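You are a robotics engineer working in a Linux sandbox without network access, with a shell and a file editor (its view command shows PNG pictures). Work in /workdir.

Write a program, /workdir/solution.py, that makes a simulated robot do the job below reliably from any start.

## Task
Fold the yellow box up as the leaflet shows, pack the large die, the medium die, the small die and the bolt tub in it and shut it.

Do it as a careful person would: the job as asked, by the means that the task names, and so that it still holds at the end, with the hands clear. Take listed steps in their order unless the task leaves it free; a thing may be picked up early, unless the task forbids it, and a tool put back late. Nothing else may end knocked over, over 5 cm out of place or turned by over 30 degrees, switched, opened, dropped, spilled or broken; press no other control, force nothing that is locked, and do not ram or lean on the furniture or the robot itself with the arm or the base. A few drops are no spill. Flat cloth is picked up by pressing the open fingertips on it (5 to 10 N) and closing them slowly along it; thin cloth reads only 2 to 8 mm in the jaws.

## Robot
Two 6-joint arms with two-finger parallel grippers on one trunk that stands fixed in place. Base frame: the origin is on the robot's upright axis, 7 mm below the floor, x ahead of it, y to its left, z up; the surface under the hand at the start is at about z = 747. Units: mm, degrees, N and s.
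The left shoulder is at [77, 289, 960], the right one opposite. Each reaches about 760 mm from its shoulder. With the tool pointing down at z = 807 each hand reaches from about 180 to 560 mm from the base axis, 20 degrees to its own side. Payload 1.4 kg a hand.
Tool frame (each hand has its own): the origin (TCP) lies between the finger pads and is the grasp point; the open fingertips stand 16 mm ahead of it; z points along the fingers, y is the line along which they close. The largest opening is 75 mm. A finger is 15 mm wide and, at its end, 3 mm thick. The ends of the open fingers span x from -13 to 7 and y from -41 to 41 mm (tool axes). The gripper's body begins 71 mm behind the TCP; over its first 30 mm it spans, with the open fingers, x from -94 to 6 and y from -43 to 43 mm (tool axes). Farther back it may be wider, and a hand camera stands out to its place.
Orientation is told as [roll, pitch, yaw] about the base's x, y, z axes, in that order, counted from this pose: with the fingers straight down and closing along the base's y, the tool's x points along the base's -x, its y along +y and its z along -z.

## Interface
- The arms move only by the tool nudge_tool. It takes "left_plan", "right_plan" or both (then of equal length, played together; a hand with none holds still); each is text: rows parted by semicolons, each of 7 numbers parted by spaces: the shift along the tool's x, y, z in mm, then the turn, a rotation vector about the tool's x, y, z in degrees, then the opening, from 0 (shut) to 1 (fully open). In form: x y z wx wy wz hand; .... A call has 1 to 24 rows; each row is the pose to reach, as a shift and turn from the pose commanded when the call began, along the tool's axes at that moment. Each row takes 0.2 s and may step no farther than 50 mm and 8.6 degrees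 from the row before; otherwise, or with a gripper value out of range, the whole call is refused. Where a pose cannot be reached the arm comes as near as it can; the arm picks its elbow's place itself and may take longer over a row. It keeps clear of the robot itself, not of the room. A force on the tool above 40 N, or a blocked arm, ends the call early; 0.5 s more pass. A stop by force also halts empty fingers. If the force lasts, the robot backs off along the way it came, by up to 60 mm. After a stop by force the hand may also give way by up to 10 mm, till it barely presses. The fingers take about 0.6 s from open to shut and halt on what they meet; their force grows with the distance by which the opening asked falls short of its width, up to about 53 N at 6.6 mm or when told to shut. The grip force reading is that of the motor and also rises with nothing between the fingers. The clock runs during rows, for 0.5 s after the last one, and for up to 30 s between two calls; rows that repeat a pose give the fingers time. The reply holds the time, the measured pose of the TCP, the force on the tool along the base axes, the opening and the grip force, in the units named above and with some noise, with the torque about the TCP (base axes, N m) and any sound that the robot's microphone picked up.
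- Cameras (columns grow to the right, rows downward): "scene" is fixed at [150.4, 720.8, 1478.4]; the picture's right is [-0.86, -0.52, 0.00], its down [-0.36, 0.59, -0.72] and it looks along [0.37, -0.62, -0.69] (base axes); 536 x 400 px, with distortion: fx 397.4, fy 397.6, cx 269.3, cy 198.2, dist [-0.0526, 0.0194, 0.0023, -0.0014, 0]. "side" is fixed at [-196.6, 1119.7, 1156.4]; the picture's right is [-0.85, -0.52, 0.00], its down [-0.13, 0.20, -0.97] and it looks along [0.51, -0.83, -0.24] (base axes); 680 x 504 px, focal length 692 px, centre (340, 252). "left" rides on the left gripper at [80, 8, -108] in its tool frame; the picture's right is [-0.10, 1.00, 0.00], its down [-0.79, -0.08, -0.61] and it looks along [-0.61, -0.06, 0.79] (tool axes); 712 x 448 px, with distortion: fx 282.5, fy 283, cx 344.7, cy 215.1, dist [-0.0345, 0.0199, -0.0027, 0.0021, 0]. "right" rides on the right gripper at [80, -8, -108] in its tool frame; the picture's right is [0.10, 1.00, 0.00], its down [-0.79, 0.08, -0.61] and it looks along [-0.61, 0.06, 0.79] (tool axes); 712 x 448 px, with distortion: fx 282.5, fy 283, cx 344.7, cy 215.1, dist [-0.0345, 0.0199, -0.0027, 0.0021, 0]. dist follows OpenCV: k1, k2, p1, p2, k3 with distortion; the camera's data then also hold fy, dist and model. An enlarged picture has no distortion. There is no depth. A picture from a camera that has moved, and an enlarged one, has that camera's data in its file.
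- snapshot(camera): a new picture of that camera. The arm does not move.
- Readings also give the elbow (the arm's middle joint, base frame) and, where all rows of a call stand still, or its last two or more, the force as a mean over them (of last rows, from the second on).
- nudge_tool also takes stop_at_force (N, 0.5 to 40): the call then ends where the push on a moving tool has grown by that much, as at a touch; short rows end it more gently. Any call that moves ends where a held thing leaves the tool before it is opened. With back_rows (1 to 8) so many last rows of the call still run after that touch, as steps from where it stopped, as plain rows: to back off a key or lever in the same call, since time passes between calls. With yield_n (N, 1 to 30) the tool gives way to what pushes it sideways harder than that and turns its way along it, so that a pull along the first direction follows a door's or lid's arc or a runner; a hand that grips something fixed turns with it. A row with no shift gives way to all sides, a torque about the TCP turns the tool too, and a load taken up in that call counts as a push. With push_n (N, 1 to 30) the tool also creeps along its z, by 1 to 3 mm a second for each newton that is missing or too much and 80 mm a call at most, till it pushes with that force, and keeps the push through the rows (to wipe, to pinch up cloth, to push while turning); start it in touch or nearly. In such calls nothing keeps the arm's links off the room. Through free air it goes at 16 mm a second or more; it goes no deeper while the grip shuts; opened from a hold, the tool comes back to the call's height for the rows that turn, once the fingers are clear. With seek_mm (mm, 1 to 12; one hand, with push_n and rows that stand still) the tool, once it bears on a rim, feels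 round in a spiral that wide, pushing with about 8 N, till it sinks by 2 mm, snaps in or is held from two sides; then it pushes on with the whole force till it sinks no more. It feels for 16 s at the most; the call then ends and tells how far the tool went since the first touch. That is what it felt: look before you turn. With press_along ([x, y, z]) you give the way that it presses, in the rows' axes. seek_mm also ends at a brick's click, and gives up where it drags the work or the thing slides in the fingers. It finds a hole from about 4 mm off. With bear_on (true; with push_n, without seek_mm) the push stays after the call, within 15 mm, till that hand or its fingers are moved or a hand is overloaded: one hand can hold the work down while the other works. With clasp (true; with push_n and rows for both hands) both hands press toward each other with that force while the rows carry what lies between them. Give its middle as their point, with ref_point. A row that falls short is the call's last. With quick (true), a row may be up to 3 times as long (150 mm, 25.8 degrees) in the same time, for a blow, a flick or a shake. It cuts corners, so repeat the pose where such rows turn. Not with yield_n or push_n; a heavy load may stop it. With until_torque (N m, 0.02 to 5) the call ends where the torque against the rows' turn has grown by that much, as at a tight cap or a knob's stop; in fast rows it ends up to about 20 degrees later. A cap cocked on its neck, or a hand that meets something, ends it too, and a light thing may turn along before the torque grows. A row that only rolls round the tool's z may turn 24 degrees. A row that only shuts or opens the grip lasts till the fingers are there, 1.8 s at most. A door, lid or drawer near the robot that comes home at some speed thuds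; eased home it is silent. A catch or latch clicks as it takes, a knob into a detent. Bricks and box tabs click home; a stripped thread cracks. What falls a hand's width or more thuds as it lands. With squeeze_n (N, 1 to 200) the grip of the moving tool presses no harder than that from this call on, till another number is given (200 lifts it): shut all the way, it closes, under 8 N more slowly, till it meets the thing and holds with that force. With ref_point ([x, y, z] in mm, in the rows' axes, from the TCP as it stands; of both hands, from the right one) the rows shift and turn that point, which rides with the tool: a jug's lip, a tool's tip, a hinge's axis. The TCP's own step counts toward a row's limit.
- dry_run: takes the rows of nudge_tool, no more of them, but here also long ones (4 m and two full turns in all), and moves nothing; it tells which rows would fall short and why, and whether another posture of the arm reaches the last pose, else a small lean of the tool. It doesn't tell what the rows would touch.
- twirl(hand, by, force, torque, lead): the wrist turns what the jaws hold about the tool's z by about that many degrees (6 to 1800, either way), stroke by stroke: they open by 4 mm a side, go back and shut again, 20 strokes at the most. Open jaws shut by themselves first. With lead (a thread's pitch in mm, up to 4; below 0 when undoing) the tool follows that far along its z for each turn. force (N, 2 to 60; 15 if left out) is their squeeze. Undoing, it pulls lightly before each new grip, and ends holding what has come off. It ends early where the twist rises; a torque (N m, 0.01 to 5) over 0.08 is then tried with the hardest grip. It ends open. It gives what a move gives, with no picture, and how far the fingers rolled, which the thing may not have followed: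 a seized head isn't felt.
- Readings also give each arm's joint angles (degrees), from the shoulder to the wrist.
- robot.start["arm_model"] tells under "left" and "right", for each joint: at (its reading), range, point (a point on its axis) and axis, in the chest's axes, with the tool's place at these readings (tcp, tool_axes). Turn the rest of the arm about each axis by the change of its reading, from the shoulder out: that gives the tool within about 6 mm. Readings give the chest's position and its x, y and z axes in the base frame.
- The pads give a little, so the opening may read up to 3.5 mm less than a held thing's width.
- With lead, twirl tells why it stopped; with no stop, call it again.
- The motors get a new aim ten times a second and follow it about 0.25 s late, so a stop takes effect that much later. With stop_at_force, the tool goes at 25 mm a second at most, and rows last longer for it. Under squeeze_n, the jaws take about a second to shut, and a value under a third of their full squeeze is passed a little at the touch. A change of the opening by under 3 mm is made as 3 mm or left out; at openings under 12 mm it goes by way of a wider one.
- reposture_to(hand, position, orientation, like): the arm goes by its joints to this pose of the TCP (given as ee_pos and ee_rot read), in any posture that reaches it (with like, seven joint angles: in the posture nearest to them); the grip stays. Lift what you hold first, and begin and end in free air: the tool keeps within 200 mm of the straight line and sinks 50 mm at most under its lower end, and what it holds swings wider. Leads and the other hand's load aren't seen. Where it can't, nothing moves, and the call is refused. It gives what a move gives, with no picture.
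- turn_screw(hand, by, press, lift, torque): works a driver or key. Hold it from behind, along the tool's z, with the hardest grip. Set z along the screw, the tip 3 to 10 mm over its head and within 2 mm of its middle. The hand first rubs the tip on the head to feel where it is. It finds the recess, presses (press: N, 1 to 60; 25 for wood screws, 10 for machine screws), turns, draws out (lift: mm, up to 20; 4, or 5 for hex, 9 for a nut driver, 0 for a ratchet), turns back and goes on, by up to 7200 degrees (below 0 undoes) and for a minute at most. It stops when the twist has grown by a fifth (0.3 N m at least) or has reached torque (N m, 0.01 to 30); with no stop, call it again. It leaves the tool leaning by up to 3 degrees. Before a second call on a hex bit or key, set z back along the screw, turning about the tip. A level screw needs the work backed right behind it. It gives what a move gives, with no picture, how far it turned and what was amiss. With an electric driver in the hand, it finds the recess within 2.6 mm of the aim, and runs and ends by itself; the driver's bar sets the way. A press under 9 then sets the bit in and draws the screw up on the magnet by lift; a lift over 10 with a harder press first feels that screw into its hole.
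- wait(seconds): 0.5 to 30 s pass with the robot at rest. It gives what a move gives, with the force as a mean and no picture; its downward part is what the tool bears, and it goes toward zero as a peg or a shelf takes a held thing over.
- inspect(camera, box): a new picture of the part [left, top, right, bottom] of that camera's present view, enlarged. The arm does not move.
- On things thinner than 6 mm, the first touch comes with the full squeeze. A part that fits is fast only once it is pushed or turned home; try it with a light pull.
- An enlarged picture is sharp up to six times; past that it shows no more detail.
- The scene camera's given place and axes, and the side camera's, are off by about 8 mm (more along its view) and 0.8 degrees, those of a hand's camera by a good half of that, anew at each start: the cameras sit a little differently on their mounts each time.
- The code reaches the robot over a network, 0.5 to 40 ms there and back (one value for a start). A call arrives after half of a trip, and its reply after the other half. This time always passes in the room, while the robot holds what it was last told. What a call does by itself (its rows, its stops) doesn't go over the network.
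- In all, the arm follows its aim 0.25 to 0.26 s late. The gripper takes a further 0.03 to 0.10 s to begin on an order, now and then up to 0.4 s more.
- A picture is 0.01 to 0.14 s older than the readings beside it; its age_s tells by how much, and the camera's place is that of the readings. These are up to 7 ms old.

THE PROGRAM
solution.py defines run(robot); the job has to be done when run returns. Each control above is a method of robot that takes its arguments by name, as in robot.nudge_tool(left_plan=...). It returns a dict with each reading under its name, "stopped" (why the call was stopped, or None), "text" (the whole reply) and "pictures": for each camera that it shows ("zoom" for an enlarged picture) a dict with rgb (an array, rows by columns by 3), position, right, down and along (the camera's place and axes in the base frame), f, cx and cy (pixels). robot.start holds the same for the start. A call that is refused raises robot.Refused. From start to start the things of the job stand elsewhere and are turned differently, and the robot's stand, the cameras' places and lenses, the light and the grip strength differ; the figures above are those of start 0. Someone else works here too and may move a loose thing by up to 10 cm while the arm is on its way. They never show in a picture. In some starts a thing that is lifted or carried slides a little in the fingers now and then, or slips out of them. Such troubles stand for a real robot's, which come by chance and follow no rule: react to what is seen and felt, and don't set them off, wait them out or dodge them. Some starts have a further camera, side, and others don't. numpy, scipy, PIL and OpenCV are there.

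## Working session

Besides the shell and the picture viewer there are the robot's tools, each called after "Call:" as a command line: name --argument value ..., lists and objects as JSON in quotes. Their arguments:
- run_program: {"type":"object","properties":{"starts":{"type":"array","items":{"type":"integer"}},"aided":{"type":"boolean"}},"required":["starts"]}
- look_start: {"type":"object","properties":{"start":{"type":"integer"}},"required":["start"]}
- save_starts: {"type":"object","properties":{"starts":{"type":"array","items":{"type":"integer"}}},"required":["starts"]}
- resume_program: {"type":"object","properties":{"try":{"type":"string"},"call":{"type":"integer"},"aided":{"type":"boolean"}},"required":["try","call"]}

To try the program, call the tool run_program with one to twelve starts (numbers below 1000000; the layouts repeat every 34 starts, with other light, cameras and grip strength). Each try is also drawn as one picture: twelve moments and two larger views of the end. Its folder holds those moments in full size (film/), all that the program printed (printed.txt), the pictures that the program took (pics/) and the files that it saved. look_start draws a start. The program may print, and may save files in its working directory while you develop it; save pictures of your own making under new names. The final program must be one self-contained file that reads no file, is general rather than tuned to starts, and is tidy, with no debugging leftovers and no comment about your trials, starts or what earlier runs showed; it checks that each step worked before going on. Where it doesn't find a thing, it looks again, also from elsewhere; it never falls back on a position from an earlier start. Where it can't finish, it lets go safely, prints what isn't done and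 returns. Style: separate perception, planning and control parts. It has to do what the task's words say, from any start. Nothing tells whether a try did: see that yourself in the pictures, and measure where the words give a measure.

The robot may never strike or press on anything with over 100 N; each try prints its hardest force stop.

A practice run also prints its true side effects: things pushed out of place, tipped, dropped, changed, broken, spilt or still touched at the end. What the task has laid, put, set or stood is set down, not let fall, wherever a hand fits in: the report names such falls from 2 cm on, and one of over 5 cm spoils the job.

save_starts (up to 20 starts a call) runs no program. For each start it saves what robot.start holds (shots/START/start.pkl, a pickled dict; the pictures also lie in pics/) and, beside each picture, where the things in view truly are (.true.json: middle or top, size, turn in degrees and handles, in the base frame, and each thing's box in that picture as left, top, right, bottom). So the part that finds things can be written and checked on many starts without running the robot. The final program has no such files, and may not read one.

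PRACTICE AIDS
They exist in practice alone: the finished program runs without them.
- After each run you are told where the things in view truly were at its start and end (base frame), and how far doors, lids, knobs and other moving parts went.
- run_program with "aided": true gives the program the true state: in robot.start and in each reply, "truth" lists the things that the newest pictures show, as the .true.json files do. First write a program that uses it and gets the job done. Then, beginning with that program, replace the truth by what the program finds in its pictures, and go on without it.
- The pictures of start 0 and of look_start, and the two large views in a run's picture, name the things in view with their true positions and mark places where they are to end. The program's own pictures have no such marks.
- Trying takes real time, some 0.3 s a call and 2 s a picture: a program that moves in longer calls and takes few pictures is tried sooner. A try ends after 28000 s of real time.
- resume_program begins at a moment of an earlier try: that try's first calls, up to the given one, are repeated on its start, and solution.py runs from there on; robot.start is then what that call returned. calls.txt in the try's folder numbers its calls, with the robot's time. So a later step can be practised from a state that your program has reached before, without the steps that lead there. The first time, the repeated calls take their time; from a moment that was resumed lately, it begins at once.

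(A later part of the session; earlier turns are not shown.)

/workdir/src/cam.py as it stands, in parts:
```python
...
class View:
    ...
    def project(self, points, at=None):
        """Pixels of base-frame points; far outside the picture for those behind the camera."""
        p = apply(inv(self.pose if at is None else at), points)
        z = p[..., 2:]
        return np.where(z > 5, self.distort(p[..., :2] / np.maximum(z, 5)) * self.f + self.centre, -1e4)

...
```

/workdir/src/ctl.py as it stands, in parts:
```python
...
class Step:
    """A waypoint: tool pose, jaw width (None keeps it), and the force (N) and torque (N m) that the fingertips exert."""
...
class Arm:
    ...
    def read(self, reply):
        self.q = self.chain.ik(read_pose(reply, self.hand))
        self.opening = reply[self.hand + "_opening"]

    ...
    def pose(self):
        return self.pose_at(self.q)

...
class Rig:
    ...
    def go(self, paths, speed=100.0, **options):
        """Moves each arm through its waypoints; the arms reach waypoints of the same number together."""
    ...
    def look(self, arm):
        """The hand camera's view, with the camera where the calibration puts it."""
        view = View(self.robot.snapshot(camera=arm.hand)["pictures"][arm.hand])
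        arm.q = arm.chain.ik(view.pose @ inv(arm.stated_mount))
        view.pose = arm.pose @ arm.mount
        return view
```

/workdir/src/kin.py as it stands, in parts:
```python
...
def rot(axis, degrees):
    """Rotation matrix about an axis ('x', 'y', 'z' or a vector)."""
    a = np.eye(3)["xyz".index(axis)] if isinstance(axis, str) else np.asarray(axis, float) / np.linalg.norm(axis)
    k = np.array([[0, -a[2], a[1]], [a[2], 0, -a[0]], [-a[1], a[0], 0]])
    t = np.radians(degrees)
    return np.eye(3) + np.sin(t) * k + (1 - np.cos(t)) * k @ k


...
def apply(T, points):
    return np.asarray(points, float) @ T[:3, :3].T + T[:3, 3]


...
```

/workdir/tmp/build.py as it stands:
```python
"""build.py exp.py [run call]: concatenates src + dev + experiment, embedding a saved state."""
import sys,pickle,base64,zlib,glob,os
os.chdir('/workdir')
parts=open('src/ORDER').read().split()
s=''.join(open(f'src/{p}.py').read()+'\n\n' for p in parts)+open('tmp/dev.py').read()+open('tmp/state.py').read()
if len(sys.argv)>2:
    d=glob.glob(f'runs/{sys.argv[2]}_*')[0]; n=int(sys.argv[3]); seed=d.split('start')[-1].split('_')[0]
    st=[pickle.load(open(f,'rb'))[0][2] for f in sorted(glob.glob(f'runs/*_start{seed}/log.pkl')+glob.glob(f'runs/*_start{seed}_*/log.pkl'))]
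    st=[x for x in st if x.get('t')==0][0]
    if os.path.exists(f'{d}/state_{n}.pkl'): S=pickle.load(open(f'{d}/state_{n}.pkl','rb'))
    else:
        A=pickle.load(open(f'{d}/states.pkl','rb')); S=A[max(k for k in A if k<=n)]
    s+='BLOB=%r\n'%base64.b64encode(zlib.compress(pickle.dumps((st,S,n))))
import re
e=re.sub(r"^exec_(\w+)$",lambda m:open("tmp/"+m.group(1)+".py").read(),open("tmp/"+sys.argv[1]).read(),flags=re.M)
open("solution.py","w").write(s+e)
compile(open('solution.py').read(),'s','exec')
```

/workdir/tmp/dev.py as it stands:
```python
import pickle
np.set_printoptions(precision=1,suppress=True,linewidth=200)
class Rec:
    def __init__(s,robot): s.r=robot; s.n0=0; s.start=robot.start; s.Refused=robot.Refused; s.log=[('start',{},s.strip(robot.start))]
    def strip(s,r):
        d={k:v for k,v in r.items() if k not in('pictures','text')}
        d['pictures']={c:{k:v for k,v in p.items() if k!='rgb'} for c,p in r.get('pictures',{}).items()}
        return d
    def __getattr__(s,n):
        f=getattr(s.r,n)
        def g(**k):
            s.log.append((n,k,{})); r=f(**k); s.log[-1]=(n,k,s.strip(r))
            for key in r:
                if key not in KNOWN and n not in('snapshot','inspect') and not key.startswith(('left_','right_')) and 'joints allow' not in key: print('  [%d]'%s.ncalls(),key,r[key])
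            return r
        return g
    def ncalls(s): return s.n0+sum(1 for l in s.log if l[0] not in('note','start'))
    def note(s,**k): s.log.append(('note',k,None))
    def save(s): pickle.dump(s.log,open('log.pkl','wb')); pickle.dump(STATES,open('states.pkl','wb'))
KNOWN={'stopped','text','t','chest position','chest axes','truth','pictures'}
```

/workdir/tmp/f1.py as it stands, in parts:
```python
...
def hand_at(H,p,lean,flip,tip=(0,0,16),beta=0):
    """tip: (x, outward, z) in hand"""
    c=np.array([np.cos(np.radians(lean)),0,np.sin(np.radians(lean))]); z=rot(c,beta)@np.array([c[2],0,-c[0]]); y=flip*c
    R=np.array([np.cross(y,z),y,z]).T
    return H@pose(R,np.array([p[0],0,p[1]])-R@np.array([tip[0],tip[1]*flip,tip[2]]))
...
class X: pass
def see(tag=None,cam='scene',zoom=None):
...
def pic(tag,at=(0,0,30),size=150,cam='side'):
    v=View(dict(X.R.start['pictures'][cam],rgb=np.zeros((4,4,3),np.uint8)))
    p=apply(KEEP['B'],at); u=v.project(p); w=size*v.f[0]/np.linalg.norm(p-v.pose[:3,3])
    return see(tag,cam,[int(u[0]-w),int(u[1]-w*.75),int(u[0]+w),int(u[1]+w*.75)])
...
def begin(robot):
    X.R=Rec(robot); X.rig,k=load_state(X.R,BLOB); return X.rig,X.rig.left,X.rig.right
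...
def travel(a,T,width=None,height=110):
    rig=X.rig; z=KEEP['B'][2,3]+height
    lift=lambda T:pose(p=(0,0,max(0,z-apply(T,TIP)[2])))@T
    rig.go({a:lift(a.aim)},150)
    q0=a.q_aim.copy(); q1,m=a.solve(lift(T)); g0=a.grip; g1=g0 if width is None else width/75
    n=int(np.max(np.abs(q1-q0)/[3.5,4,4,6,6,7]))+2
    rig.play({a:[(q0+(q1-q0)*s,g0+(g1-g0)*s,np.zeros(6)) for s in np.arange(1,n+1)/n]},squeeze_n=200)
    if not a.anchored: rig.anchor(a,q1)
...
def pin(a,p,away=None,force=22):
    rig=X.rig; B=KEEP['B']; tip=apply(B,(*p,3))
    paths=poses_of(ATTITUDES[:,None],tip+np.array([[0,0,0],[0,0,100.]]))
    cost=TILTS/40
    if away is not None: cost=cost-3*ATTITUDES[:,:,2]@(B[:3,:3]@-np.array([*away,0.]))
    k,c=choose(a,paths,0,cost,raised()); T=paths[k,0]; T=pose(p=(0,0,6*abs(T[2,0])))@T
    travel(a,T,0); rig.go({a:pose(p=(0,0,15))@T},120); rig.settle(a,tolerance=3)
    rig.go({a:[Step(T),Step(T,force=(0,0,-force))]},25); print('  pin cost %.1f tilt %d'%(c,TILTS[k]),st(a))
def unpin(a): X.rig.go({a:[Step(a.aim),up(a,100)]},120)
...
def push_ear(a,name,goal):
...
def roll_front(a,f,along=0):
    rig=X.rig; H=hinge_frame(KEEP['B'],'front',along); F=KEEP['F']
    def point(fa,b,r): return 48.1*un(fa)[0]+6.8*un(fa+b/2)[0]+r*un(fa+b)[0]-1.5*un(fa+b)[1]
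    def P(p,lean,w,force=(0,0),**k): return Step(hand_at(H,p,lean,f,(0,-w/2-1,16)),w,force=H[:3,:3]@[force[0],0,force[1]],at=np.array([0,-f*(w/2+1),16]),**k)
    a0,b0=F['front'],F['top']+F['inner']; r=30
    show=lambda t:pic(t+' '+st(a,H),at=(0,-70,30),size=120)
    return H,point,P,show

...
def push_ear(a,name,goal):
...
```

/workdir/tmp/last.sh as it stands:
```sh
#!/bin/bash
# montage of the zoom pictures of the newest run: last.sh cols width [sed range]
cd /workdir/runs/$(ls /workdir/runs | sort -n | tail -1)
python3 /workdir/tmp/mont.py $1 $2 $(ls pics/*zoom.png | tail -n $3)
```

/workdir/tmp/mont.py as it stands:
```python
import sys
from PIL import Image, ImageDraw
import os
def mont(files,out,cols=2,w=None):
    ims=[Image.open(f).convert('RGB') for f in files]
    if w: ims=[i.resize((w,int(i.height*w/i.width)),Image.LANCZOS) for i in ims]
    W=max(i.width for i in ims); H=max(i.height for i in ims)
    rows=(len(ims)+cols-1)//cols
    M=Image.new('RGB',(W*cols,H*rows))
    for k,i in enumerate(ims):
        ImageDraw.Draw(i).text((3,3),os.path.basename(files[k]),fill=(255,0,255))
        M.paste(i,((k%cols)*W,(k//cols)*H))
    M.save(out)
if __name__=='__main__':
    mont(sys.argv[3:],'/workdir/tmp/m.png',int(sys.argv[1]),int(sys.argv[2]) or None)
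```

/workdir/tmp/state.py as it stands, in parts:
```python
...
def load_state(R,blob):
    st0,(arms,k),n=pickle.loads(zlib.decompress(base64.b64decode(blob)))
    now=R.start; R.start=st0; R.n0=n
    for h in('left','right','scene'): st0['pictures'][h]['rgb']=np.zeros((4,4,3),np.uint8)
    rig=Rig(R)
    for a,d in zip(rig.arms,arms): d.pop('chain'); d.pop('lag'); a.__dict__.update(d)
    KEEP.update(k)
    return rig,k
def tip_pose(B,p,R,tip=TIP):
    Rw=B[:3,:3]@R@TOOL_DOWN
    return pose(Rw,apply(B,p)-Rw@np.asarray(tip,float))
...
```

```bash
cd /workdir && tmp/last.sh 3 400 3 && cp tmp/m.png tmp/m0.png && cat > tmp/e16.py <<'EOF'
exec_f1
def run(robot):
    rig,L,a=begin(robot)
    try:
        B,F=see('start'); f=-1
        H,point,P,show=roll_front(a,f,-8); show('s')
        C=lambda w,z=10,**k:Step(hand_at(H,(-3.4,z),0,f),w,**k)
        rig.go({a:[C(50),C(35),C(25),C(16)]},30); show('16')
        rig.go({a:[C(8),C(0),C(0)]},30); show('0'); print(rig.reply['text'][-300:])
        rig.go({a:[C(20),C(30),C(30,70)]},60); show('off')
    finally: X.R.save()
EOF
python3 tmp/build.py e16.py 065 222
```

```text
(no output)
```

Call:
resume_program --try "065_start10" --call 222 --aided true

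```text
start 10: the program crashed; ended at 348 s after 1 calls; force stops 0; side effects: die box is still touched; die box inner is still touched; picture: runs/066_start10/film.png
truly, at the start (base frame, mm): yellow box middle [433.0, 79.0, 733.0], turned 8.0 degrees; large die middle [606.0, -165.0, 748.0], turned -45.0 degrees; yellow box inside top [433.0, 81.0, 734.0], turned 8.0 degrees; medium die middle [403.0, -212.0, 746.0], turned 47.0 degrees; small die middle [490.0, -215.0, 745.0], turned 85.0 degrees; bolt tub middle [366.0, -135.0, 747.0], turned 47.0 degrees; yellow box left side middle [324.0, 64.0, 733.0], turned to 0.0 degrees (shut 90.0, open 0.0); yellow box left front ear middle [337.0, -32.0, 733.0], turned to -0.0 degrees (shut 90.0, open 0.0); yellow box left back ear middle [311.0, 159.0, 733.0], turned to 0.0 degrees (shut 90.0, open 0.0); yellow box front wall middle [446.0, -15.0, 733.0], turned to -0.0 degrees (shut 90.0, open 0.0); yellow box wall top middle [450.0, -43.0, 733.0], turned to -0.0 degrees (shut 90.0, open 0.0); yellow box back wall middle [420.0, 174.0, 733.0], turned to -0.0 degrees (shut 90.0, open 0.0); yellow box inner wall middle [454.0, -69.0, 733.0], turned to 0.0 degrees (shut 90.0, open 0.0); yellow box left lid wing middle [309.0, 253.0, 733.0], turned to 0.0 degrees (shut 90.0, open 0.0); yellow box lid middle [408.0, 264.0, 733.0], turned to -0.0 degrees (shut 90.0, open 0.0); yellow box right side middle [543.0, 94.0, 733.0], turned to 0.0 degrees (shut 90.0, open 0.0)
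truly, at the end (base frame, mm): yellow box middle [396.0, 106.0, 733.0], turned 12.0 degrees; large die middle [606.0, -165.0, 748.0], turned -45.0 degrees; yellow box inside top [396.0, 108.0, 734.0], turned 12.0 degrees; medium die middle [403.0, -212.0, 746.0], turned 47.0 degrees; small die middle [490.0, -215.0, 745.0], turned 85.0 degrees; bolt tub middle [366.0, -136.0, 747.0], turned 45.0 degrees; yellow box front wall middle [412.0, 36.0, 757.0], turned to 88.5 degrees (shut 90.0, open 0.0); yellow box inner wall middle [408.0, 53.0, 759.0], turned to 55.8 degrees (shut 90.0, open 0.0); yellow box wall top middle [411.0, 39.0, 780.0], turned to 96.6 degrees (shut 90.0, open 0.0); yellow box back wall middle [376.0, 200.0, 733.0], turned to 0.0 degrees (shut 90.0, open 0.0); yellow box left front ear middle [355.0, 27.0, 757.0], turned to 89.5 degrees (shut 90.0, open 0.0); yellow box right back ear middle [439.0, 192.0, 757.0], turned to 76.5 degrees (shut 90.0, open 0.0); yellow box right front ear middle [467.0, 52.0, 757.0], turned to 89.5 degrees (shut 90.0, open 0.0); yellow box left back ear middle [294.0, 181.0, 757.0], turned to 4.2 degrees (shut 90.0, open 0.0); yellow box left side middle [312.0, 88.0, 757.0], turned to 90.4 degrees (shut 90.0, open 0.0); yellow box right side middle [481.0, 125.0, 757.0], turned to 90.0 degrees (shut 90.0, open 0.0)
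truly, parts that move: yellow box left side turns from 90 (shut) to 0 (open) degrees: 0 at the start, 0 to 90.4 on the way, 90.4 at the end; yellow box left front ear turns from 90 (shut) to 0 (open) degrees: -0 at the start, -0 to 95.4 on the way, 89.5 at the end; yellow box left back ear turns from 90 (shut) to 0 (open) degrees: 0 at the start, 0 to 4.2 on the way, 4.2 at the end; yellow box front wall turns from 90 (shut) to 0 (open) degrees: -0 at the start, -0 to 88.5 on the way, 88.5 at the end; yellow box wall top turns from 90 (shut) to 0 (open) degrees: -0 at the start, -0.1 to 96.6 on the way, 96.6 at the end; yellow box back wall turns from 90 (shut) to 0 (open) degrees: -0 at the start, -0 to -0 on the way, 0 at the end; yellow box inner wall turns from 90 (shut) to 0 (open) degrees: 0 at the start, -1.3 to 55.8 on the way, 55.8 at the end; yellow box left lid wing turns from 90 (shut) to 0 (open) degrees: 0 at the start, 0 to 0 on the way, 0 at the end
start #223 box 388 101 yaw 12.0 tilt 0 inner=56 top=97 front=88 nfe=90 nbe=4 ns=90 fs=90 fbe=76 ffe=90
Traceback (most recent call last):
  File "solution.py", line 1016, in run
    H,point,P,show=roll_front(a,f,-8); show('s')
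                                       ~~~~^^^^^
  File "solution.py", line 975, in <lambda>
    show=lambda t:pic(t+' '+st(a,H),at=(0,-70,30),size=120)
                            ~~^^^^^
  File "solution.py", line 815, in st
    T=inv(H)@a.pose; A=inv(H)@a.aim; r=X.rig.reply
                                       ^^^^^^^^^^^
AttributeError: 'Rig' object has no attribute 'reply'
```

```bash
cd /workdir && tmp/last.sh 4 360 4
```

```text
ls: cannot access 'pics/*zoom.png': No such file or directory
Traceback (most recent call last):
  File "/workdir/tmp/mont.py", line 15, in <module>
    mont(sys.argv[3:],'/workdir/tmp/m.png',int(sys.argv[1]),int(sys.argv[2]) or None)
    ~~~~^^^^^^^^^^^^^^^^^^^^^^^^^^^^^^^^^^^^^^^^^^^^^^^^^^^^^^^^^^^^^^^^^^^^^^^^^^^^^
  File "/workdir/tmp/mont.py", line 7, in mont
    W=max(i.width for i in ims); H=max(i.height for i in ims)
ValueError: max() iterable argument is empty
```

View /workdir/tmp/m.png

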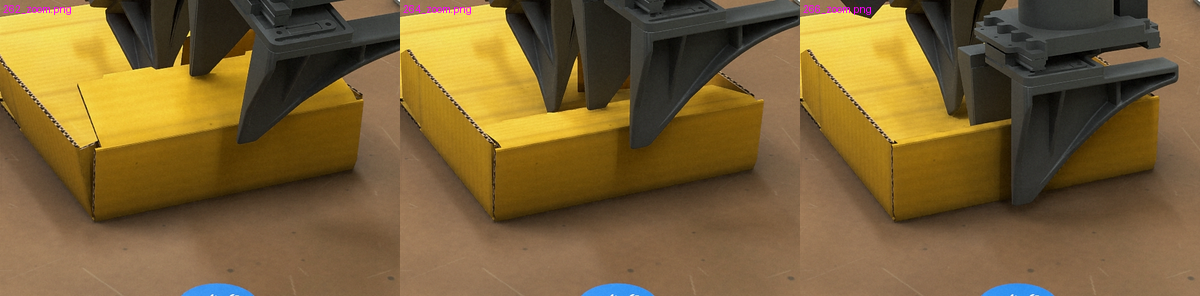

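```bash
cd /workdir && sed -i 's/    KEEP.update(k)/    KEEP.update(k); rig.reply=now/' tmp/state.py && python3 - <<'EOF'
s=open('/workdir/tmp/e16.py').read()
s=s.replace("show('off')","show('off')\n        travel(a,pose(p=(0,-60,0))@a.aim,0); unpin(L); travel(L,pose(p=(0,100,0))@L.aim); pin(a,(0,-20),away=(0,-1)); push_ear(L,'near_back_ear',170); push_ear(L,'far_back_ear',178)")
open('/workdir/tmp/e16.py','w').write(s)
EOF
python3 tmp/build.py e16.py 065 222
```

```text
(no output)
```

Call:
resume_program --try "065_start10" --call 222 --aided true

```text
start 10: the program crashed; ended at 398 s after 30 calls; force stops 0; side effects: die box is still touched; die box inner is still touched; picture: runs/067_start10/film.png
truly, at the start (base frame, mm): yellow box middle [433.0, 79.0, 733.0], turned 8.0 degrees; large die middle [606.0, -165.0, 748.0], turned -45.0 degrees; yellow box inside top [433.0, 81.0, 734.0], turned 8.0 degrees; medium die middle [403.0, -212.0, 746.0], turned 47.0 degrees; small die middle [490.0, -215.0, 745.0], turned 85.0 degrees; bolt tub middle [366.0, -135.0, 747.0], turned 47.0 degrees; yellow box left side middle [324.0, 64.0, 733.0], turned to 0.0 degrees (shut 90.0, open 0.0); yellow box left front ear middle [337.0, -32.0, 733.0], turned to -0.0 degrees (shut 90.0, open 0.0); yellow box left back ear middle [311.0, 159.0, 733.0], turned to 0.0 degrees (shut 90.0, open 0.0); yellow box front wall middle [446.0, -15.0, 733.0], turned to -0.0 degrees (shut 90.0, open 0.0); yellow box wall top middle [450.0, -43.0, 733.0], turned to -0.0 degrees (shut 90.0, open 0.0); yellow box back wall middle [420.0, 174.0, 733.0], turned to -0.0 degrees (shut 90.0, open 0.0); yellow box inner wall middle [454.0, -69.0, 733.0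], turned to 0.0 degrees (shut 90.0, open 0.0); yellow box left lid wing middle [309.0, 253.0, 733.0], turned to 0.0 degrees (shut 90.0, open 0.0); yellow box lid middle [408.0, 264.0, 733.0], turned to -0.0 degrees (shut 90.0, open 0.0); yellow box right side middle [543.0, 94.0, 733.0], turned to 0.0 degrees (shut 90.0, open 0.0)
truly, at the end (base frame, mm): yellow box middle [397.0, 106.0, 733.0], turned 13.0 degrees; large die middle [606.0, -165.0, 748.0], turned -45.0 degrees; yellow box inside top [396.0, 108.0, 734.0], turned 13.0 degrees; medium die middle [403.0, -212.0, 746.0], turned 47.0 degrees; small die middle [490.0, -215.0, 745.0], turned 85.0 degrees; bolt tub middle [366.0, -136.0, 747.0], turned 45.0 degrees; yellow box right back ear middle [440.0, 192.0, 758.0], turned to 76.4 degrees (shut 90.0, open 0.0); yellow box front wall middle [416.0, 20.0, 750.0], turned to 46.0 degrees (shut 90.0, open 0.0); yellow box inner wall middle [414.0, 27.0, 782.0], turned to 63.3 degrees (shut 90.0, open 0.0); yellow box right front ear middle [469.0, 50.0, 758.0], turned to 85.0 degrees (shut 90.0, open 0.0); yellow box left front ear middle [354.0, 23.0, 759.0], turned to 82.1 degrees (shut 90.0, open 0.0); yellow box wall top middle [419.0, 4.0, 771.0], turned to 52.1 degrees (shut 90.0, open 0.0); yellow box back wall middle [376.0, 200.0, 733.0], turned to 0.0 degrees (shut 90.0, open 0.0); yellow box right side middle [482.0, 125.0, 757.0], turned to 88.0 degrees (shut 90.0, open 0.0); yellow box left side middle [310.0, 87.0, 757.0], turned to 84.9 degrees (shut 90.0, open 0.0); yellow box left back ear middle [321.0, 162.0, 759.0], turned to 84.6 degrees (shut 90.0, open 0.0)
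truly, parts that move: yellow box left side turns from 90 (shut) to 0 (open) degrees: 0 at the start, 0 to 90.4 on the way, 84.9 at the end; yellow box left front ear turns from 90 (shut) to 0 (open) degrees: -0 at the start, -0 to 89.6 on the way, 82.1 at the end; yellow box left back ear turns from 90 (shut) to 0 (open) degrees: 0 at the start, 0 to 163.6 on the way, 84.6 at the end; yellow box front wall turns from 90 (shut) to 0 (open) degrees: -0 at the start, -0 to 90 on the way, 46 at the end; yellow box wall top turns from 90 (shut) to 0 (open) degrees: -0 at the start, -0 to 96.6 on the way, 52.1 at the end; yellow box back wall turns from 90 (shut) to 0 (open) degrees: -0 at the start, -0 to -0 on the way, 0 at the end; yellow box inner wall turns from 90 (shut) to 0 (open) degrees: 0 at the start, 0 to 110.4 on the way, 63.3 at the end; yellow box left lid wing turns from 90 (shut) to 0 (open) degrees: 0 at the start, 0 to 0 on the way, 0 at the end
 8.5 ff 56 F [-4.4  7.1 -1.1] #228 box 388 101 yaw 12.0 tilt 0 inner=110 top=70 front=90 nfe=90 nbe=4 ns=90 fs=90 fbe=76 ffe=90
right_finger_force: 55.9
right_joint angles: [42.3, 67.0, 0.0, 52.1, 57.0, 86.0, 27.7]
right_elbow: [254.0, -123.1, 1063.0]
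right joints allow a turn about the tool's z of: [90.0, -150.0]
chest position: [-0.3, 0.0, 960.0]
chest axes: [[1.0, 0.0, 0.0003], [0.0, 1.0, 0.0001], [-0.0003, -0.0001, 1.0]]
off r tip [-2.3 -1.  65.8] dev [ 1.1 -1.  -4.2] op 30.3 ff 0 F [-2.1  3.6 -2.6] #230 box 388 101 yaw 12.0 tilt 0 inner=108 top=70 front=90 nfe=90 nbe=4 ns=90 fs=90 fbe=76 ffe=90
  pin cost -0.7 tilt 30 r tip [ -8.5 -22.2  -4.5] dev [ -8.5  -2.2 -10.4] op 0.0 ff 43 F [ 2.1  0.2 27.7]
  ear cost 28.5 tilt 30 spin 0.0 high [17. 17. 19. 20.  6.  4.  4.  4.  4.  4.  4.  5. 13.]
  pushed l tip [-70.6  23.1  10.7] dev [ 1.   2.3 -1.7] op 0.0 ff 39 F [ 3.4  0.2 -3.9] #247 box 388 101 yaw 12.2 tilt 0 inner=64 top=52 front=46 nfe=82 nbe=164 ns=85 fs=88 fbe=76 ffe=85
  done #249 box 388 101 yaw 12.2 tilt 0 inner=63 top=52 front=46 nfe=82 nbe=85 ns=85 fs=88 fbe=76 ffe=85
solution.py:994: RuntimeWarning: Mean of empty slice.
  early=high[:,(angles>5)&(angles<60)].mean(1)
  ret = um.true_divide(
  ear cost nan tilt 0 spin 0.8 high [23. 22. 21. 20. 19. 18. 17. 17. 16. 16. 16. 16. 17.]
Traceback (most recent call last):
  File "solution.py", line 1021, in run
    travel(a,pose(p=(0,-60,0))@a.aim,0); unpin(L); travel(L,pose(p=(0,100,0))@L.aim); pin(a,(0,-20),away=(0,-1)); push_ear(L,'near_back_ear',170); push_ear(L,'far_back_ear',178)
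                                                                                                                                                   ~~~~~~~~^^^^^^^^^^^^^^^^^^^^^^
  File "solution.py", line 998, in push_ear
    rig.go({a:path},60); pic('  pushed '+st(a),size=170)
    ~~~~~~^^^^^^^^^^^^^
  File "solution.py", line 619, in go
    raise Unreachable(f"{arm.hand} hand misses {goal.T[:3, 3].round()} by {miss:.0f} at {q.round()}")
<run_path>.Unreachable: left hand misses [416. 184. 761.] by 15 at [ 11.  35. 112.  31.  91. 116.]
```

```bash
cd /workdir && head -5 runs/067*/printed.txt | cut -c1-220; grep -h -i "sound\|click" runs/06*/printed.txt | head; cat > tmp/e16.py <<'EOF'
exec_f1
def run(robot):
    rig,L,a=begin(robot)
    try:
        B,F=see('start'); f=-1
        H,point,P,show=roll_front(a,f,-8)
        C=lambda w,z=10,lean=0,x=-3.4,**k:Step(hand_at(H,(x,z),lean,f),w,**k)
        rig.go({a:[C(0,lean=8)]},30); show('lean8')
        rig.go({a:[C(0,lean=16)]},30); show('lean16')
        rig.go({a:[C(20,lean=10),C(30),C(30,65)]},60); show('off')
        rig.go({a:[C(0,65,x=-5),C(0,51,x=-5),C(0,51,x=-5,force=(0,0,-20))]},30); show('press')
        rig.go({a:[C(0,51,x=-5),C(0,80)]},60); show('off')
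    finally: X.R.save()
EOF
python3 tmp/build.py e16.py 067 227
```

```text
start #223 box 388 101 yaw 12.0 tilt 0 inner=56 top=97 front=88 nfe=90 nbe=4 ns=90 fs=90 fbe=76 ffe=90
s r tip [-2.2 -7.9  3.3] dev [  4.   -8.2 -30. ] op 50.3 ff 0 F [ 2.7 -5.4  4.9] #224 box 388 101 yaw 12.0 tilt 0 inner=56 top=97 front=88 nfe=90 nbe=4 ns=90 fs=90 fbe=76 ffe=90
16 r tip [-5.9 -6.9  3.5] dev [-2.5 -6.9 -6.5] op 17.8 ff 10 F [-2.7  2.3 -0.1] #226 box 388 101 yaw 12.0 tilt 0 inner=92 top=77 front=89 nfe=90 nbe=4 ns=90 fs=90 fbe=76 ffe=90
0 r tip [-2.3 -7.   3.5] dev [ 1.1 -7.  -6.5] op 8.5 ff 56 F [-4.4  7.1 -1.1] #228 box 388 101 yaw 12.0 tilt 0 inner=110 top=70 front=90 nfe=90 nbe=4 ns=90 fs=90 fbe=76 ffe=90
right_finger_force: 55.9
```

Call:
resume_program --try "067_start10" --call 227 --aided true

```text
start 10: the program crashed; ended at 355 s after 3 calls; force stops 0; side effects: die box is still touched; die box front is still touched; die box inner is still touched; picture: runs/068_start10/film.png
truly, at the start (base frame, mm): yellow box middle [433.0, 79.0, 733.0], turned 8.0 degrees; large die middle [606.0, -165.0, 748.0], turned -45.0 degrees; yellow box inside top [433.0, 81.0, 734.0], turned 8.0 degrees; medium die middle [403.0, -212.0, 746.0], turned 47.0 degrees; small die middle [490.0, -215.0, 745.0], turned 85.0 degrees; bolt tub middle [366.0, -135.0, 747.0], turned 47.0 degrees; yellow box left side middle [324.0, 64.0, 733.0], turned to 0.0 degrees (shut 90.0, open 0.0); yellow box left front ear middle [337.0, -32.0, 733.0], turned to -0.0 degrees (shut 90.0, open 0.0); yellow box left back ear middle [311.0, 159.0, 733.0], turned to 0.0 degrees (shut 90.0, open 0.0); yellow box front wall middle [446.0, -15.0, 733.0], turned to -0.0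 degrees (shut 90.0, open 0.0); yellow box wall top middle [450.0, -43.0, 733.0], turned to -0.0 degrees (shut 90.0, open 0.0); yellow box back wall middle [420.0, 174.0, 733.0], turned to -0.0 degrees (shut 90.0, open 0.0); yellow box inner wall middle [454.0, -69.0, 733.0], turned to 0.0 degrees (shut 90.0, open 0.0); yellow box left lid wing middle [309.0, 253.0, 733.0], turned to 0.0 degrees (shut 90.0, open 0.0); yellow box lid middle [408.0, 264.0, 733.0], turned to -0.0 degrees (shut 90.0, open 0.0); yellow box right side middle [543.0, 94.0, 733.0], turned to 0.0 degrees (shut 90.0, open 0.0)
truly, at the end (base frame, mm): yellow box middle [396.0, 106.0, 736.0], turned 12.0 degrees; large die middle [606.0, -165.0, 748.0], turned -45.0 degrees; yellow box inside top [396.0, 108.0, 737.0], turned 12.0 degrees; medium die middle [403.0, -212.0, 746.0], turned 47.0 degrees; small die middle [490.0, -215.0, 745.0], turned 85.0 degrees; bolt tub middle [366.0, -136.0, 747.0], turned 45.0 degrees; yellow box front wall middle [412.0, 38.0, 763.0], turned to 90.5 degrees (shut 90.0, open 0.0); yellow box inner wall middle [410.0, 44.0, 765.0], turned to 108.5 degrees (shut 90.0, open 0.0); yellow box wall top middle [411.0, 42.0, 788.0], turned to 71.7 degrees (shut 90.0, open 0.0); yellow box back wall middle [376.0, 200.0, 733.0], turned to 2.4 degrees (shut 90.0, open 0.0); yellow box left front ear middle [355.0, 28.0, 762.0], turned to 90.0 degrees (shut 90.0, open 0.0); yellow box right back ear middle [439.0, 193.0, 757.0], turned to 76.5 degrees (shut 90.0, open 0.0); yellow box right front ear middle [467.0, 53.0, 763.0], turned to 90.0 degrees (shut 90.0, open 0.0); yellow box left back ear middle [293.0, 182.0, 756.0], turned to 4.2 degrees (shut 90.0,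 open 0.0); yellow box left side middle [312.0, 89.0, 760.0], turned to 90.2 degrees (shut 90.0, open 0.0); yellow box right side middle [481.0, 126.0, 760.0], turned to 90.0 degrees (shut 90.0, open 0.0)
truly, parts that move: yellow box left side turns from 90 (shut) to 0 (open) degrees: 0 at the start, 0 to 90.4 on the way, 90.2 at the end; yellow box left front ear turns from 90 (shut) to 0 (open) degrees: -0 at the start, -0 to 90 on the way, 90 at the end; yellow box left back ear turns from 90 (shut) to 0 (open) degrees: 0 at the start, 0 to 4.2 on the way, 4.2 at the end; yellow box front wall turns from 90 (shut) to 0 (open) degrees: -0 at the start, -0 to 90.5 on the way, 90.5 at the end; yellow box wall top turns from 90 (shut) to 0 (open) degrees: -0 at the start, -0 to 96.6 on the way, 71.7 at the end; yellow box back wall turns from 90 (shut) to 0 (open) degrees: -0 at the start, -0 to 2.4 on the way, 2.4 at the end; yellow box inner wall turns from 90 (shut) to 0 (open) degrees: 0 at the start, 0 to 110.4 on the way, 108.5 at the end; yellow box left lid wing turns from 90 (shut) to 0 (open) degrees: 0 at the start, 0 to 0 on the way, 0 at the end
start #228 box 388 101 yaw 12.0 tilt 0 inner=110 top=70 front=90 nfe=90 nbe=4 ns=90 fs=90 fbe=76 ffe=90
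lean8 r tip [-1.6 -1.4  8.9] dev [ 1.8 -1.4 -1.1] op 8.9 ff 56 F [3.4 2.5 0.4] #230 box 388 101 yaw 12.0 tilt 2 inner=108 top=72 front=90 back=2 nfe=90 nbe=4 ns=90 fs=90 fbe=76 ffe=90
Traceback (most recent call last):
  File "solution.py", line 1019, in run
    rig.go({a:[C(0,lean=16)]},30); show('lean16')
    ~~~~~~^^^^^^^^^^^^^^^^^^^^^^^
  File "solution.py", line 619, in go
    raise Unreachable(f"{arm.hand} hand misses {goal.T[:3, 3].round()} by {miss:.0f} at {q.round()}")
<run_path>.Unreachable: right hand misses [394.  37. 758.] by 81 at [46. 86. 24. 82. 97. 32.]
```

```bash
cd /workdir && sed -i '/lean8/d;/lean16/d;s/C(20,lean=10)/C(20)/' tmp/e16.py; python3 tmp/build.py e16.py 067 227
```

```text
(no output)
```

Call:
resume_program --try "067_start10" --call 227 --aided true

```text
start 10: the program ran to its end; ended at 360 s after 7 calls; force stops 0; side effects: die box is still touched; picture: runs/069_start10/film.png
truly, at the start (base frame, mm): yellow box middle [433.0, 79.0, 733.0], turned 8.0 degrees; large die middle [606.0, -165.0, 748.0], turned -45.0 degrees; yellow box inside top [433.0, 81.0, 734.0], turned 8.0 degrees; medium die middle [403.0, -212.0, 746.0], turned 47.0 degrees; small die middle [490.0, -215.0, 745.0], turned 85.0 degrees; bolt tub middle [366.0, -135.0, 747.0], turned 47.0 degrees; yellow box left side middle [324.0, 64.0, 733.0], turned to 0.0 degrees (shut 90.0, open 0.0); yellow box left front ear middle [337.0, -32.0, 733.0], turned to -0.0 degrees (shut 90.0, open 0.0); yellow box left back ear middle [311.0, 159.0, 733.0], turned to 0.0 degrees (shut 90.0, open 0.0); yellow box front wall middle [446.0, -15.0, 733.0], turned to -0.0 degrees (shut 90.0, open 0.0); yellow box wall top middle [450.0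, -43.0, 733.0], turned to -0.0 degrees (shut 90.0, open 0.0); yellow box back wall middle [420.0, 174.0, 733.0], turned to -0.0 degrees (shut 90.0, open 0.0); yellow box inner wall middle [454.0, -69.0, 733.0], turned to 0.0 degrees (shut 90.0, open 0.0); yellow box left lid wing middle [309.0, 253.0, 733.0], turned to 0.0 degrees (shut 90.0, open 0.0); yellow box lid middle [408.0, 264.0, 733.0], turned to -0.0 degrees (shut 90.0, open 0.0); yellow box right side middle [543.0, 94.0, 733.0], turned to 0.0 degrees (shut 90.0, open 0.0)
truly, at the end (base frame, mm): yellow box middle [397.0, 106.0, 733.0], turned 13.0 degrees; large die middle [606.0, -165.0, 748.0], turned -45.0 degrees; yellow box inside top [396.0, 108.0, 734.0], turned 13.0 degrees; medium die middle [403.0, -212.0, 746.0], turned 47.0 degrees; small die middle [490.0, -215.0, 745.0], turned 85.0 degrees; bolt tub middle [366.0, -136.0, 747.0], turned 45.0 degrees; yellow box back wall middle [376.0, 200.0, 733.0], turned to 0.0 degrees (shut 90.0, open 0.0); yellow box wall top middle [411.0, 39.0, 782.0], turned to 69.7 degrees (shut 90.0, open 0.0); yellow box right back ear middle [439.0, 192.0, 757.0], turned to 76.5 degrees (shut 90.0, open 0.0); yellow box inner wall middle [410.0, 43.0, 759.0], turned to 108.3 degrees (shut 90.0, open 0.0); yellow box front wall middle [412.0, 36.0, 757.0], turned to 89.7 degrees (shut 90.0, open 0.0); yellow box left front ear middle [355.0, 27.0, 757.0], turned to 89.6 degrees (shut 90.0, open 0.0); yellow box left back ear middle [293.0, 181.0, 757.0], turned to 4.2 degrees (shut 90.0, open 0.0); yellow box right side middle [481.0, 125.0, 757.0], turned to 89.9 degrees (shut 90.0, open 0.0); yellow box left side middle [312.0, 87.0, 757.0], turned to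 90.2 degrees (shut 90.0, open 0.0); yellow box lid middle [356.0, 288.0, 733.0], turned to -0.0 degrees (shut 90.0, open 0.0)
truly, parts that move: yellow box left side turns from 90 (shut) to 0 (open) degrees: 0 at the start, 0 to 90.2 on the way, 90.2 at the end; yellow box left front ear turns from 90 (shut) to 0 (open) degrees: -0 at the start, -0 to 89.6 on the way, 89.6 at the end; yellow box left back ear turns from 90 (shut) to 0 (open) degrees: 0 at the start, 0 to 4.2 on the way, 4.2 at the end; yellow box front wall turns from 90 (shut) to 0 (open) degrees: -0 at the start, -0 to 90 on the way, 89.7 at the end; yellow box wall top turns from 90 (shut) to 0 (open) degrees: -0 at the start, -0 to 69.9 on the way, 69.7 at the end; yellow box back wall turns from 90 (shut) to 0 (open) degrees: -0 at the start, -0 to -0 on the way, 0 at the end; yellow box inner wall turns from 90 (shut) to 0 (open) degrees: 0 at the start, 0 to 110.4 on the way, 108.3 at the end; yellow box left lid wing turns from 90 (shut) to 0 (open) degrees: 0 at the start, 0 to 0 on the way, 0 at the end
start #228 box 388 101 yaw 12.0 tilt 0 inner=110 top=70 front=90 nfe=90 nbe=4 ns=90 fs=90 fbe=76 ffe=90
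off r tip [-3.1 -1.1 61.3] dev [ 0.3 -1.1 -3.7] op 30.3 ff 0 F [-1.7  1.7 -3.5] #230 box 388 101 yaw 12.0 tilt 0 inner=108 top=70 front=90 nfe=90 nbe=4 ns=90 fs=90 fbe=76 ffe=90
press r tip [-6.1 -5.  44.8] dev [-1.1 -5.  -6.2] op 0.0 ff 42 F [-1.4  5.5 24.4] #232 box 388 101 yaw 12.1 tilt 0 inner=108 top=70 front=90 nfe=90 nbe=4 ns=90 fs=90 fbe=76 ffe=90
off r tip [-2.5 -1.3 75.6] dev [ 0.9 -1.3 -4.4] op 0.0 ff 42 F [-0.3  2.3 -3. ] #234 box 388 101 yaw 12.2 tilt 0 inner=108 top=70 front=90 nfe=90 nbe=4 ns=90 fs=90 fbe=76 ffe=90
```

```bash
cd /workdir && cat > tmp/e16.py <<'EOF'
exec_f1
def run(robot):
    rig,L,a=begin(robot)
    try:
        B,F=see('start'); f=-1
        H,point,P,show=roll_front(a,f,-8)
        C=lambda w,z=10,lean=0,x=-3.4,**k:Step(hand_at(H,(x,z),lean,f),w,**k)
        for n in (8,11,14,18,23,30,40,25,18,12):
            rig.go({a:[C(0)]*5},30,squeeze_n=n); B,F=see(); print(n,a.opening,rig.reply['right_finger_force'],F['front'],F['top'],F['inner'])
            if F['top']>85 and F['inner']>85: break
        rig.go({a:[C(20),C(30),C(30,65)]},60,squeeze_n=200); show('off')
    finally: X.R.save()
EOF
python3 tmp/build.py e16.py 067 225
```

```text
(no output)
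```

Call:
resume_program --try "067_start10" --call 225 --aided true

```text
start 10: the program ran to its end; ended at 372 s after 23 calls; force stops 0; side effects: die box is still touched; picture: runs/070_start10/film.png
truly, at the start (base frame, mm): yellow box middle [433.0, 79.0, 733.0], turned 8.0 degrees; large die middle [606.0, -165.0, 748.0], turned -45.0 degrees; yellow box inside top [433.0, 81.0, 734.0], turned 8.0 degrees; medium die middle [403.0, -212.0, 746.0], turned 47.0 degrees; small die middle [490.0, -215.0, 745.0], turned 85.0 degrees; bolt tub middle [366.0, -135.0, 747.0], turned 47.0 degrees; yellow box left side middle [324.0, 64.0, 733.0], turned to 0.0 degrees (shut 90.0, open 0.0); yellow box left front ear middle [337.0, -32.0, 733.0], turned to -0.0 degrees (shut 90.0, open 0.0); yellow box left back ear middle [311.0, 159.0, 733.0], turned to 0.0 degrees (shut 90.0, open 0.0); yellow box front wall middle [446.0, -15.0, 733.0], turned to -0.0 degrees (shut 90.0, open 0.0); yellow box wall top middle [450.0, -43.0, 733.0], turned to -0.0 degrees (shut 90.0, open 0.0); yellow box back wall middle [420.0, 174.0, 733.0], turned to -0.0 degrees (shut 90.0, open 0.0); yellow box inner wall middle [454.0, -69.0, 733.0], turned to 0.0 degrees (shut 90.0, open 0.0); yellow box left lid wing middle [309.0, 253.0, 733.0], turned to 0.0 degrees (shut 90.0, open 0.0); yellow box lid middle [408.0, 264.0, 733.0], turned to -0.0 degrees (shut 90.0, open 0.0); yellow box right side middle [543.0, 94.0, 733.0], turned to 0.0 degrees (shut 90.0, open 0.0)
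truly, at the end (base frame, mm): yellow box middle [397.0, 106.0, 733.0], turned 13.0 degrees; large die middle [606.0, -165.0, 748.0], turned -45.0 degrees; yellow box inside top [396.0, 108.0, 734.0], turned 13.0 degrees; medium die middle [403.0, -212.0, 746.0], turned 47.0 degrees; small die middle [490.0, -215.0, 745.0], turned 85.0 degrees; bolt tub middle [366.0, -136.0, 747.0], turned 45.0 degrees; yellow box wall top middle [411.0, 39.0, 782.0], turned to 69.6 degrees (shut 90.0, open 0.0); yellow box back wall middle [376.0, 200.0, 733.0], turned to 0.0 degrees (shut 90.0, open 0.0); yellow box inner wall middle [411.0, 43.0, 759.0], turned to 108.5 degrees (shut 90.0, open 0.0); yellow box front wall middle [412.0, 36.0, 757.0], turned to 89.8 degrees (shut 90.0, open 0.0); yellow box right back ear middle [439.0, 192.0, 757.0], turned to 76.5 degrees (shut 90.0, open 0.0); yellow box left front ear middle [356.0, 27.0, 757.0], turned to 89.6 degrees (shut 90.0, open 0.0); yellow box right front ear middle [467.0, 52.0, 757.0], turned to 89.6 degrees (shut 90.0, open 0.0); yellow box left back ear middle [293.0, 181.0, 757.0], turned to 4.2 degrees (shut 90.0, open 0.0); yellow box right side middle [481.0, 125.0, 757.0], turned to 89.9 degrees (shut 90.0, open 0.0); yellow box left side middle [312.0, 87.0, 757.0], turned to 90.2 degrees (shut 90.0, open 0.0)
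truly, parts that move: yellow box left side turns from 90 (shut) to 0 (open) degrees: 0 at the start, 0 to 90.4 on the way, 90.2 at the end; yellow box left front ear turns from 90 (shut) to 0 (open) degrees: -0 at the start, -0 to 89.6 on the way, 89.6 at the end; yellow box left back ear turns from 90 (shut) to 0 (open) degrees: 0 at the start, 0 to 4.2 on the way, 4.2 at the end; yellow box front wall turns from 90 (shut) to 0 (open) degrees: -0 at the start, -0 to 90 on the way, 89.8 at the end; yellow box wall top turns from 90 (shut) to 0 (open) degrees: -0 at the start, -0 to 96.6 on the way, 69.6 at the end; yellow box back wall turns from 90 (shut) to 0 (open) degrees: -0 at the start, -0 to -0 on the way, 0 at the end; yellow box inner wall turns from 90 (shut) to 0 (open) degrees: 0 at the start, 0 to 109.5 on the way, 108.5 at the end; yellow box left lid wing turns from 90 (shut) to 0 (open) degrees: 0 at the start, 0 to 0 on the way, 0 at the end
start #226 box 388 101 yaw 12.0 tilt 0 inner=92 top=77 front=89 nfe=90 nbe=4 ns=90 fs=90 fbe=76 ffe=90
8 17.8 9.9 88.8 76.5 92.8
11 17.4 9.2 88.9 76.2 93.2
14 17.4 9.3 88.9 76.0 93.6
18 8.9 35.9 90.0 70.6 109.5
23 8.5 34.5 90.0 70.6 109.5
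30 8.5 35.0 90.0 70.6 109.5
40 8.5 41.4 90.0 70.7 109.5
25 8.5 40.9 90.0 70.7 109.5
18 8.5 41.2 90.0 70.7 109.5
12 8.5 41.0 90.0 70.7 109.5
off r tip [-1.6 -4.7 58.9] dev [ 1.8 -4.7 -6.1] op 30.3 ff 0 F [ 0.7 -0.7 -3. ] #248 box 388 101 yaw 12.2 tilt 0 inner=108 top=70 front=90 nfe=90 nbe=4 ns=90 fs=90 fbe=76 ffe=90
```

```bash
cd /workdir && cat > tmp/e16.py <<'EOF'
exec_f1
def run(robot):
    rig,L,a=begin(robot)
    try:
        B,F=see('start'); f=-1
        H,point,P,show=roll_front(a,f,-8)
        C=lambda w,z=10,lean=0,x=-3.4,**k:Step(hand_at(H,(x,z),lean,f),w,**k)
        unpin(L); travel(L,tip_pose(B,(-20,60,40),rot('z',-90)@rot('y',-10)),75); rig.go({L:tip_pose(B,(-45,20,30),rot('z',-90)@rot('y',-10))})
        v=rig.look(L); u=v.project(apply(B,(-47,-63,5)))
        zoom=lambda:(see(None,'left',[int(u[0]-56),int(u[1]-35),int(u[0]+56),int(u[1]+35)]),print(a.opening,rig.reply['right_finger_force'],[KEEP['F'][n] for n in('front','top','inner')]))
        zoom()
        rig.go({a:[C(30,12),C(20,12)]},60)
        for w in (14,11,8,11,14):
            rig.go({a:[C(w,12)]*3},30); zoom()
    finally: X.R.save()
EOF
python3 tmp/build.py e16.py 070 247
```

```text
(no output)
```

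Call:
resume_program --try "070_start10" --call 247 --aided true

```text
start 10: the program crashed; ended at 378 s after 4 calls; force stops 0; side effects: none; picture: runs/071_start10/film.png
truly, at the start (base frame, mm): yellow box middle [433.0, 79.0, 733.0], turned 8.0 degrees; large die middle [606.0, -165.0, 748.0], turned -45.0 degrees; yellow box inside top [433.0, 81.0, 734.0], turned 8.0 degrees; medium die middle [403.0, -212.0, 746.0], turned 47.0 degrees; small die middle [490.0, -215.0, 745.0], turned 85.0 degrees; bolt tub middle [366.0, -135.0, 747.0], turned 47.0 degrees; yellow box left side middle [324.0, 64.0, 733.0], turned to 0.0 degrees (shut 90.0, open 0.0); yellow box left front ear middle [337.0, -32.0, 733.0], turned to -0.0 degrees (shut 90.0, open 0.0); yellow box left back ear middle [311.0, 159.0, 733.0], turned to 0.0 degrees (shut 90.0, open 0.0); yellow box front wall middle [446.0, -15.0, 733.0], turned to -0.0 degrees (shut 90.0, open 0.0); yellow box wall top middle [450.0, -43.0, 733.0], turned to -0.0 degrees (shut 90.0, open 0.0); yellow box back wall middle [420.0, 174.0, 733.0], turned to -0.0 degrees (shut 90.0, open 0.0); yellow box inner wall middle [454.0, -69.0, 733.0], turned to 0.0 degrees (shut 90.0, open 0.0); yellow box left lid wing middle [309.0, 253.0, 733.0], turned to 0.0 degrees (shut 90.0, open 0.0); yellow box lid middle [408.0, 264.0, 733.0], turned to -0.0 degrees (shut 90.0, open 0.0); yellow box right side middle [543.0, 94.0, 733.0], turned to 0.0 degrees (shut 90.0, open 0.0)
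truly, at the end (base frame, mm): yellow box middle [397.0, 106.0, 733.0], turned 13.0 degrees; large die middle [606.0, -165.0, 748.0], turned -45.0 degrees; yellow box inside top [396.0, 108.0, 734.0], turned 13.0 degrees; medium die middle [403.0, -212.0, 746.0], turned 47.0 degrees; small die middle [490.0, -215.0, 745.0], turned 85.0 degrees; bolt tub middle [366.0, -136.0, 747.0], turned 45.0 degrees; yellow box inner wall middle [413.0, 31.0, 782.0], turned to 64.9 degrees (shut 90.0, open 0.0); yellow box wall top middle [418.0, 8.0, 774.0], turned to 51.2 degrees (shut 90.0, open 0.0); yellow box front wall middle [415.0, 22.0, 752.0], turned to 51.9 degrees (shut 90.0, open 0.0); yellow box left front ear middle [355.0, 24.0, 758.0], turned to 85.1 degrees (shut 90.0, open 0.0); yellow box right front ear middle [469.0, 50.0, 758.0], turned to 85.8 degrees (shut 90.0, open 0.0); yellow box left side middle [311.0, 87.0, 757.0], turned to 87.1 degrees (shut 90.0, open 0.0); yellow box left back ear middle [292.0, 180.0, 757.0], turned to 4.2 degrees (shut 90.0, open 0.0); yellow box right back ear middle [440.0, 192.0, 758.0], turned to 76.5 degrees (shut 90.0, open 0.0); yellow box back wall middle [376.0, 200.0, 733.0], turned to 0.0 degrees (shut 90.0, open 0.0); yellow box right side middle [482.0, 125.0, 757.0], turned to 88.1 degrees (shut 90.0, open 0.0)
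truly, parts that move: yellow box left side turns from 90 (shut) to 0 (open) degrees: 0 at the start, 0 to 90.4 on the way, 87.1 at the end; yellow box left front ear turns from 90 (shut) to 0 (open) degrees: -0 at the start, -0 to 89.6 on the way, 85.1 at the end; yellow box left back ear turns from 90 (shut) to 0 (open) degrees: 0 at the start, 0 to 4.2 on the way, 4.2 at the end; yellow box front wall turns from 90 (shut) to 0 (open) degrees: -0 at the start, -0 to 90 on the way, 51.9 at the end; yellow box wall top turns from 90 (shut) to 0 (open) degrees: -0 at the start, -0 to 96.6 on the way, 51.2 at the end; yellow box back wall turns from 90 (shut) to 0 (open) degrees: -0 at the start, -0 to -0 on the way, 0 at the end; yellow box inner wall turns from 90 (shut) to 0 (open) degrees: 0 at the start, 0 to 109.5 on the way, 64.9 at the end; yellow box left lid wing turns from 90 (shut) to 0 (open) degrees: 0 at the start, 0 to 0 on the way, 0 at the end
start #248 box 388 101 yaw 12.2 tilt 0 inner=108 top=70 front=90 nfe=90 nbe=4 ns=90 fs=90 fbe=76 ffe=90
  [251] left hand out of reach, approached as far as the arm can row 8 (row 8: the arm would meet the other arm; short by 4.0 mm and 2.0 degrees)
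Traceback (most recent call last):
  File "solution.py", line 1018, in run
    unpin(L); travel(L,tip_pose(B,(-20,60,40),rot('z',-90)@rot('y',-10)),75); rig.go({L:tip_pose(B,(-45,20,30),rot('z',-90)@rot('y',-10))})
              ~~~~~~^^^^^^^^^^^^^^^^^^^^^^^^^^^^^^^^^^^^^^^^^^^^^^^^^^^^^^^^
  File "solution.py", line 913, in travel
    rig.play({a:[(q0+(q1-q0)*s,g0+(g1-g0)*s,np.zeros(6)) for s in np.arange(1,n+1)/n]},squeeze_n=200)
    ~~~~~~~~^^^^^^^^^^^^^^^^^^^^^^^^^^^^^^^^^^^^^^^^^^^^^^^^^^^^^^^^^^^^^^^^^^^^^^^^^^^^^^^^^^^^^^^^^
  File "solution.py", line 632, in play
    return self.send(rows, **options)
           ~~~~~~~~~^^^^^^^^^^^^^^^^^
  File "solution.py", line 735, in _send2
    r=_send(self,*a,**k)
  File "solution.py", line 597, in send
    raise Unreachable(stopped + str(short))
<run_path>.Unreachable: ['left hand out of reach, approached as far as the arm can: row 8 (row 8: the arm would meet the other arm; short by 4.0 mm and 2.0 degrees)']
```

```bash
cd /workdir && tmp/last.sh 3 500 6
```

```text
ls: cannot access 'pics/*zoom.png': No such file or directory
Traceback (most recent call last):
  File "/workdir/tmp/mont.py", line 15, in <module>
    mont(sys.argv[3:],'/workdir/tmp/m.png',int(sys.argv[1]),int(sys.argv[2]) or None)
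    ~~~~^^^^^^^^^^^^^^^^^^^^^^^^^^^^^^^^^^^^^^^^^^^^^^^^^^^^^^^^^^^^^^^^^^^^^^^^^^^^^
  File "/workdir/tmp/mont.py", line 7, in mont
    W=max(i.width for i in ims); H=max(i.height for i in ims)
ValueError: max() iterable argument is empty
```

View /workdir/tmp/m.png

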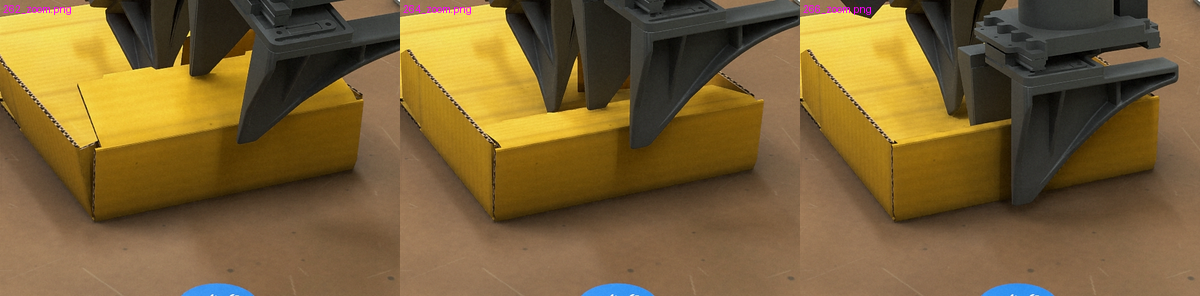

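```bash
cd /workdir && sed -i 's#^python3 /workdir/tmp/mont.py#python3 -c "from PIL import Image;Image.new(\\"L\\",(8,8)).save(\\"/workdir/tmp/m.png\\")"; python3 /workdir/tmp/mont.py 2>/dev/null#' tmp/last.sh; cat > tmp/e16.py <<'EOF'
exec_f1
def run(robot):
    rig,L,a=begin(robot)
    try:
        B,F=see('start'); f=-1
        H,point,P,show=roll_front(a,f,-8)
        C=lambda w,z=10,lean=0,x=-3.4,**k:Step(hand_at(H,(x,z),lean,f),w,**k)
        zoom=lambda:(pic(None,(-55,-63,5),25,'scene'),print(a.opening,rig.reply['right_finger_force'],[KEEP['F'][n] for n in('front','top','inner')]))
        zoom()
        for w in (7,10,13,16,22):
            rig.go({a:[C(w,10)]*3},30); zoom()
        print(X.T['inner wall'])
    finally: X.R.save()
EOF
python3 tmp/build.py e16.py 067 227
```

```text
(no output)
```

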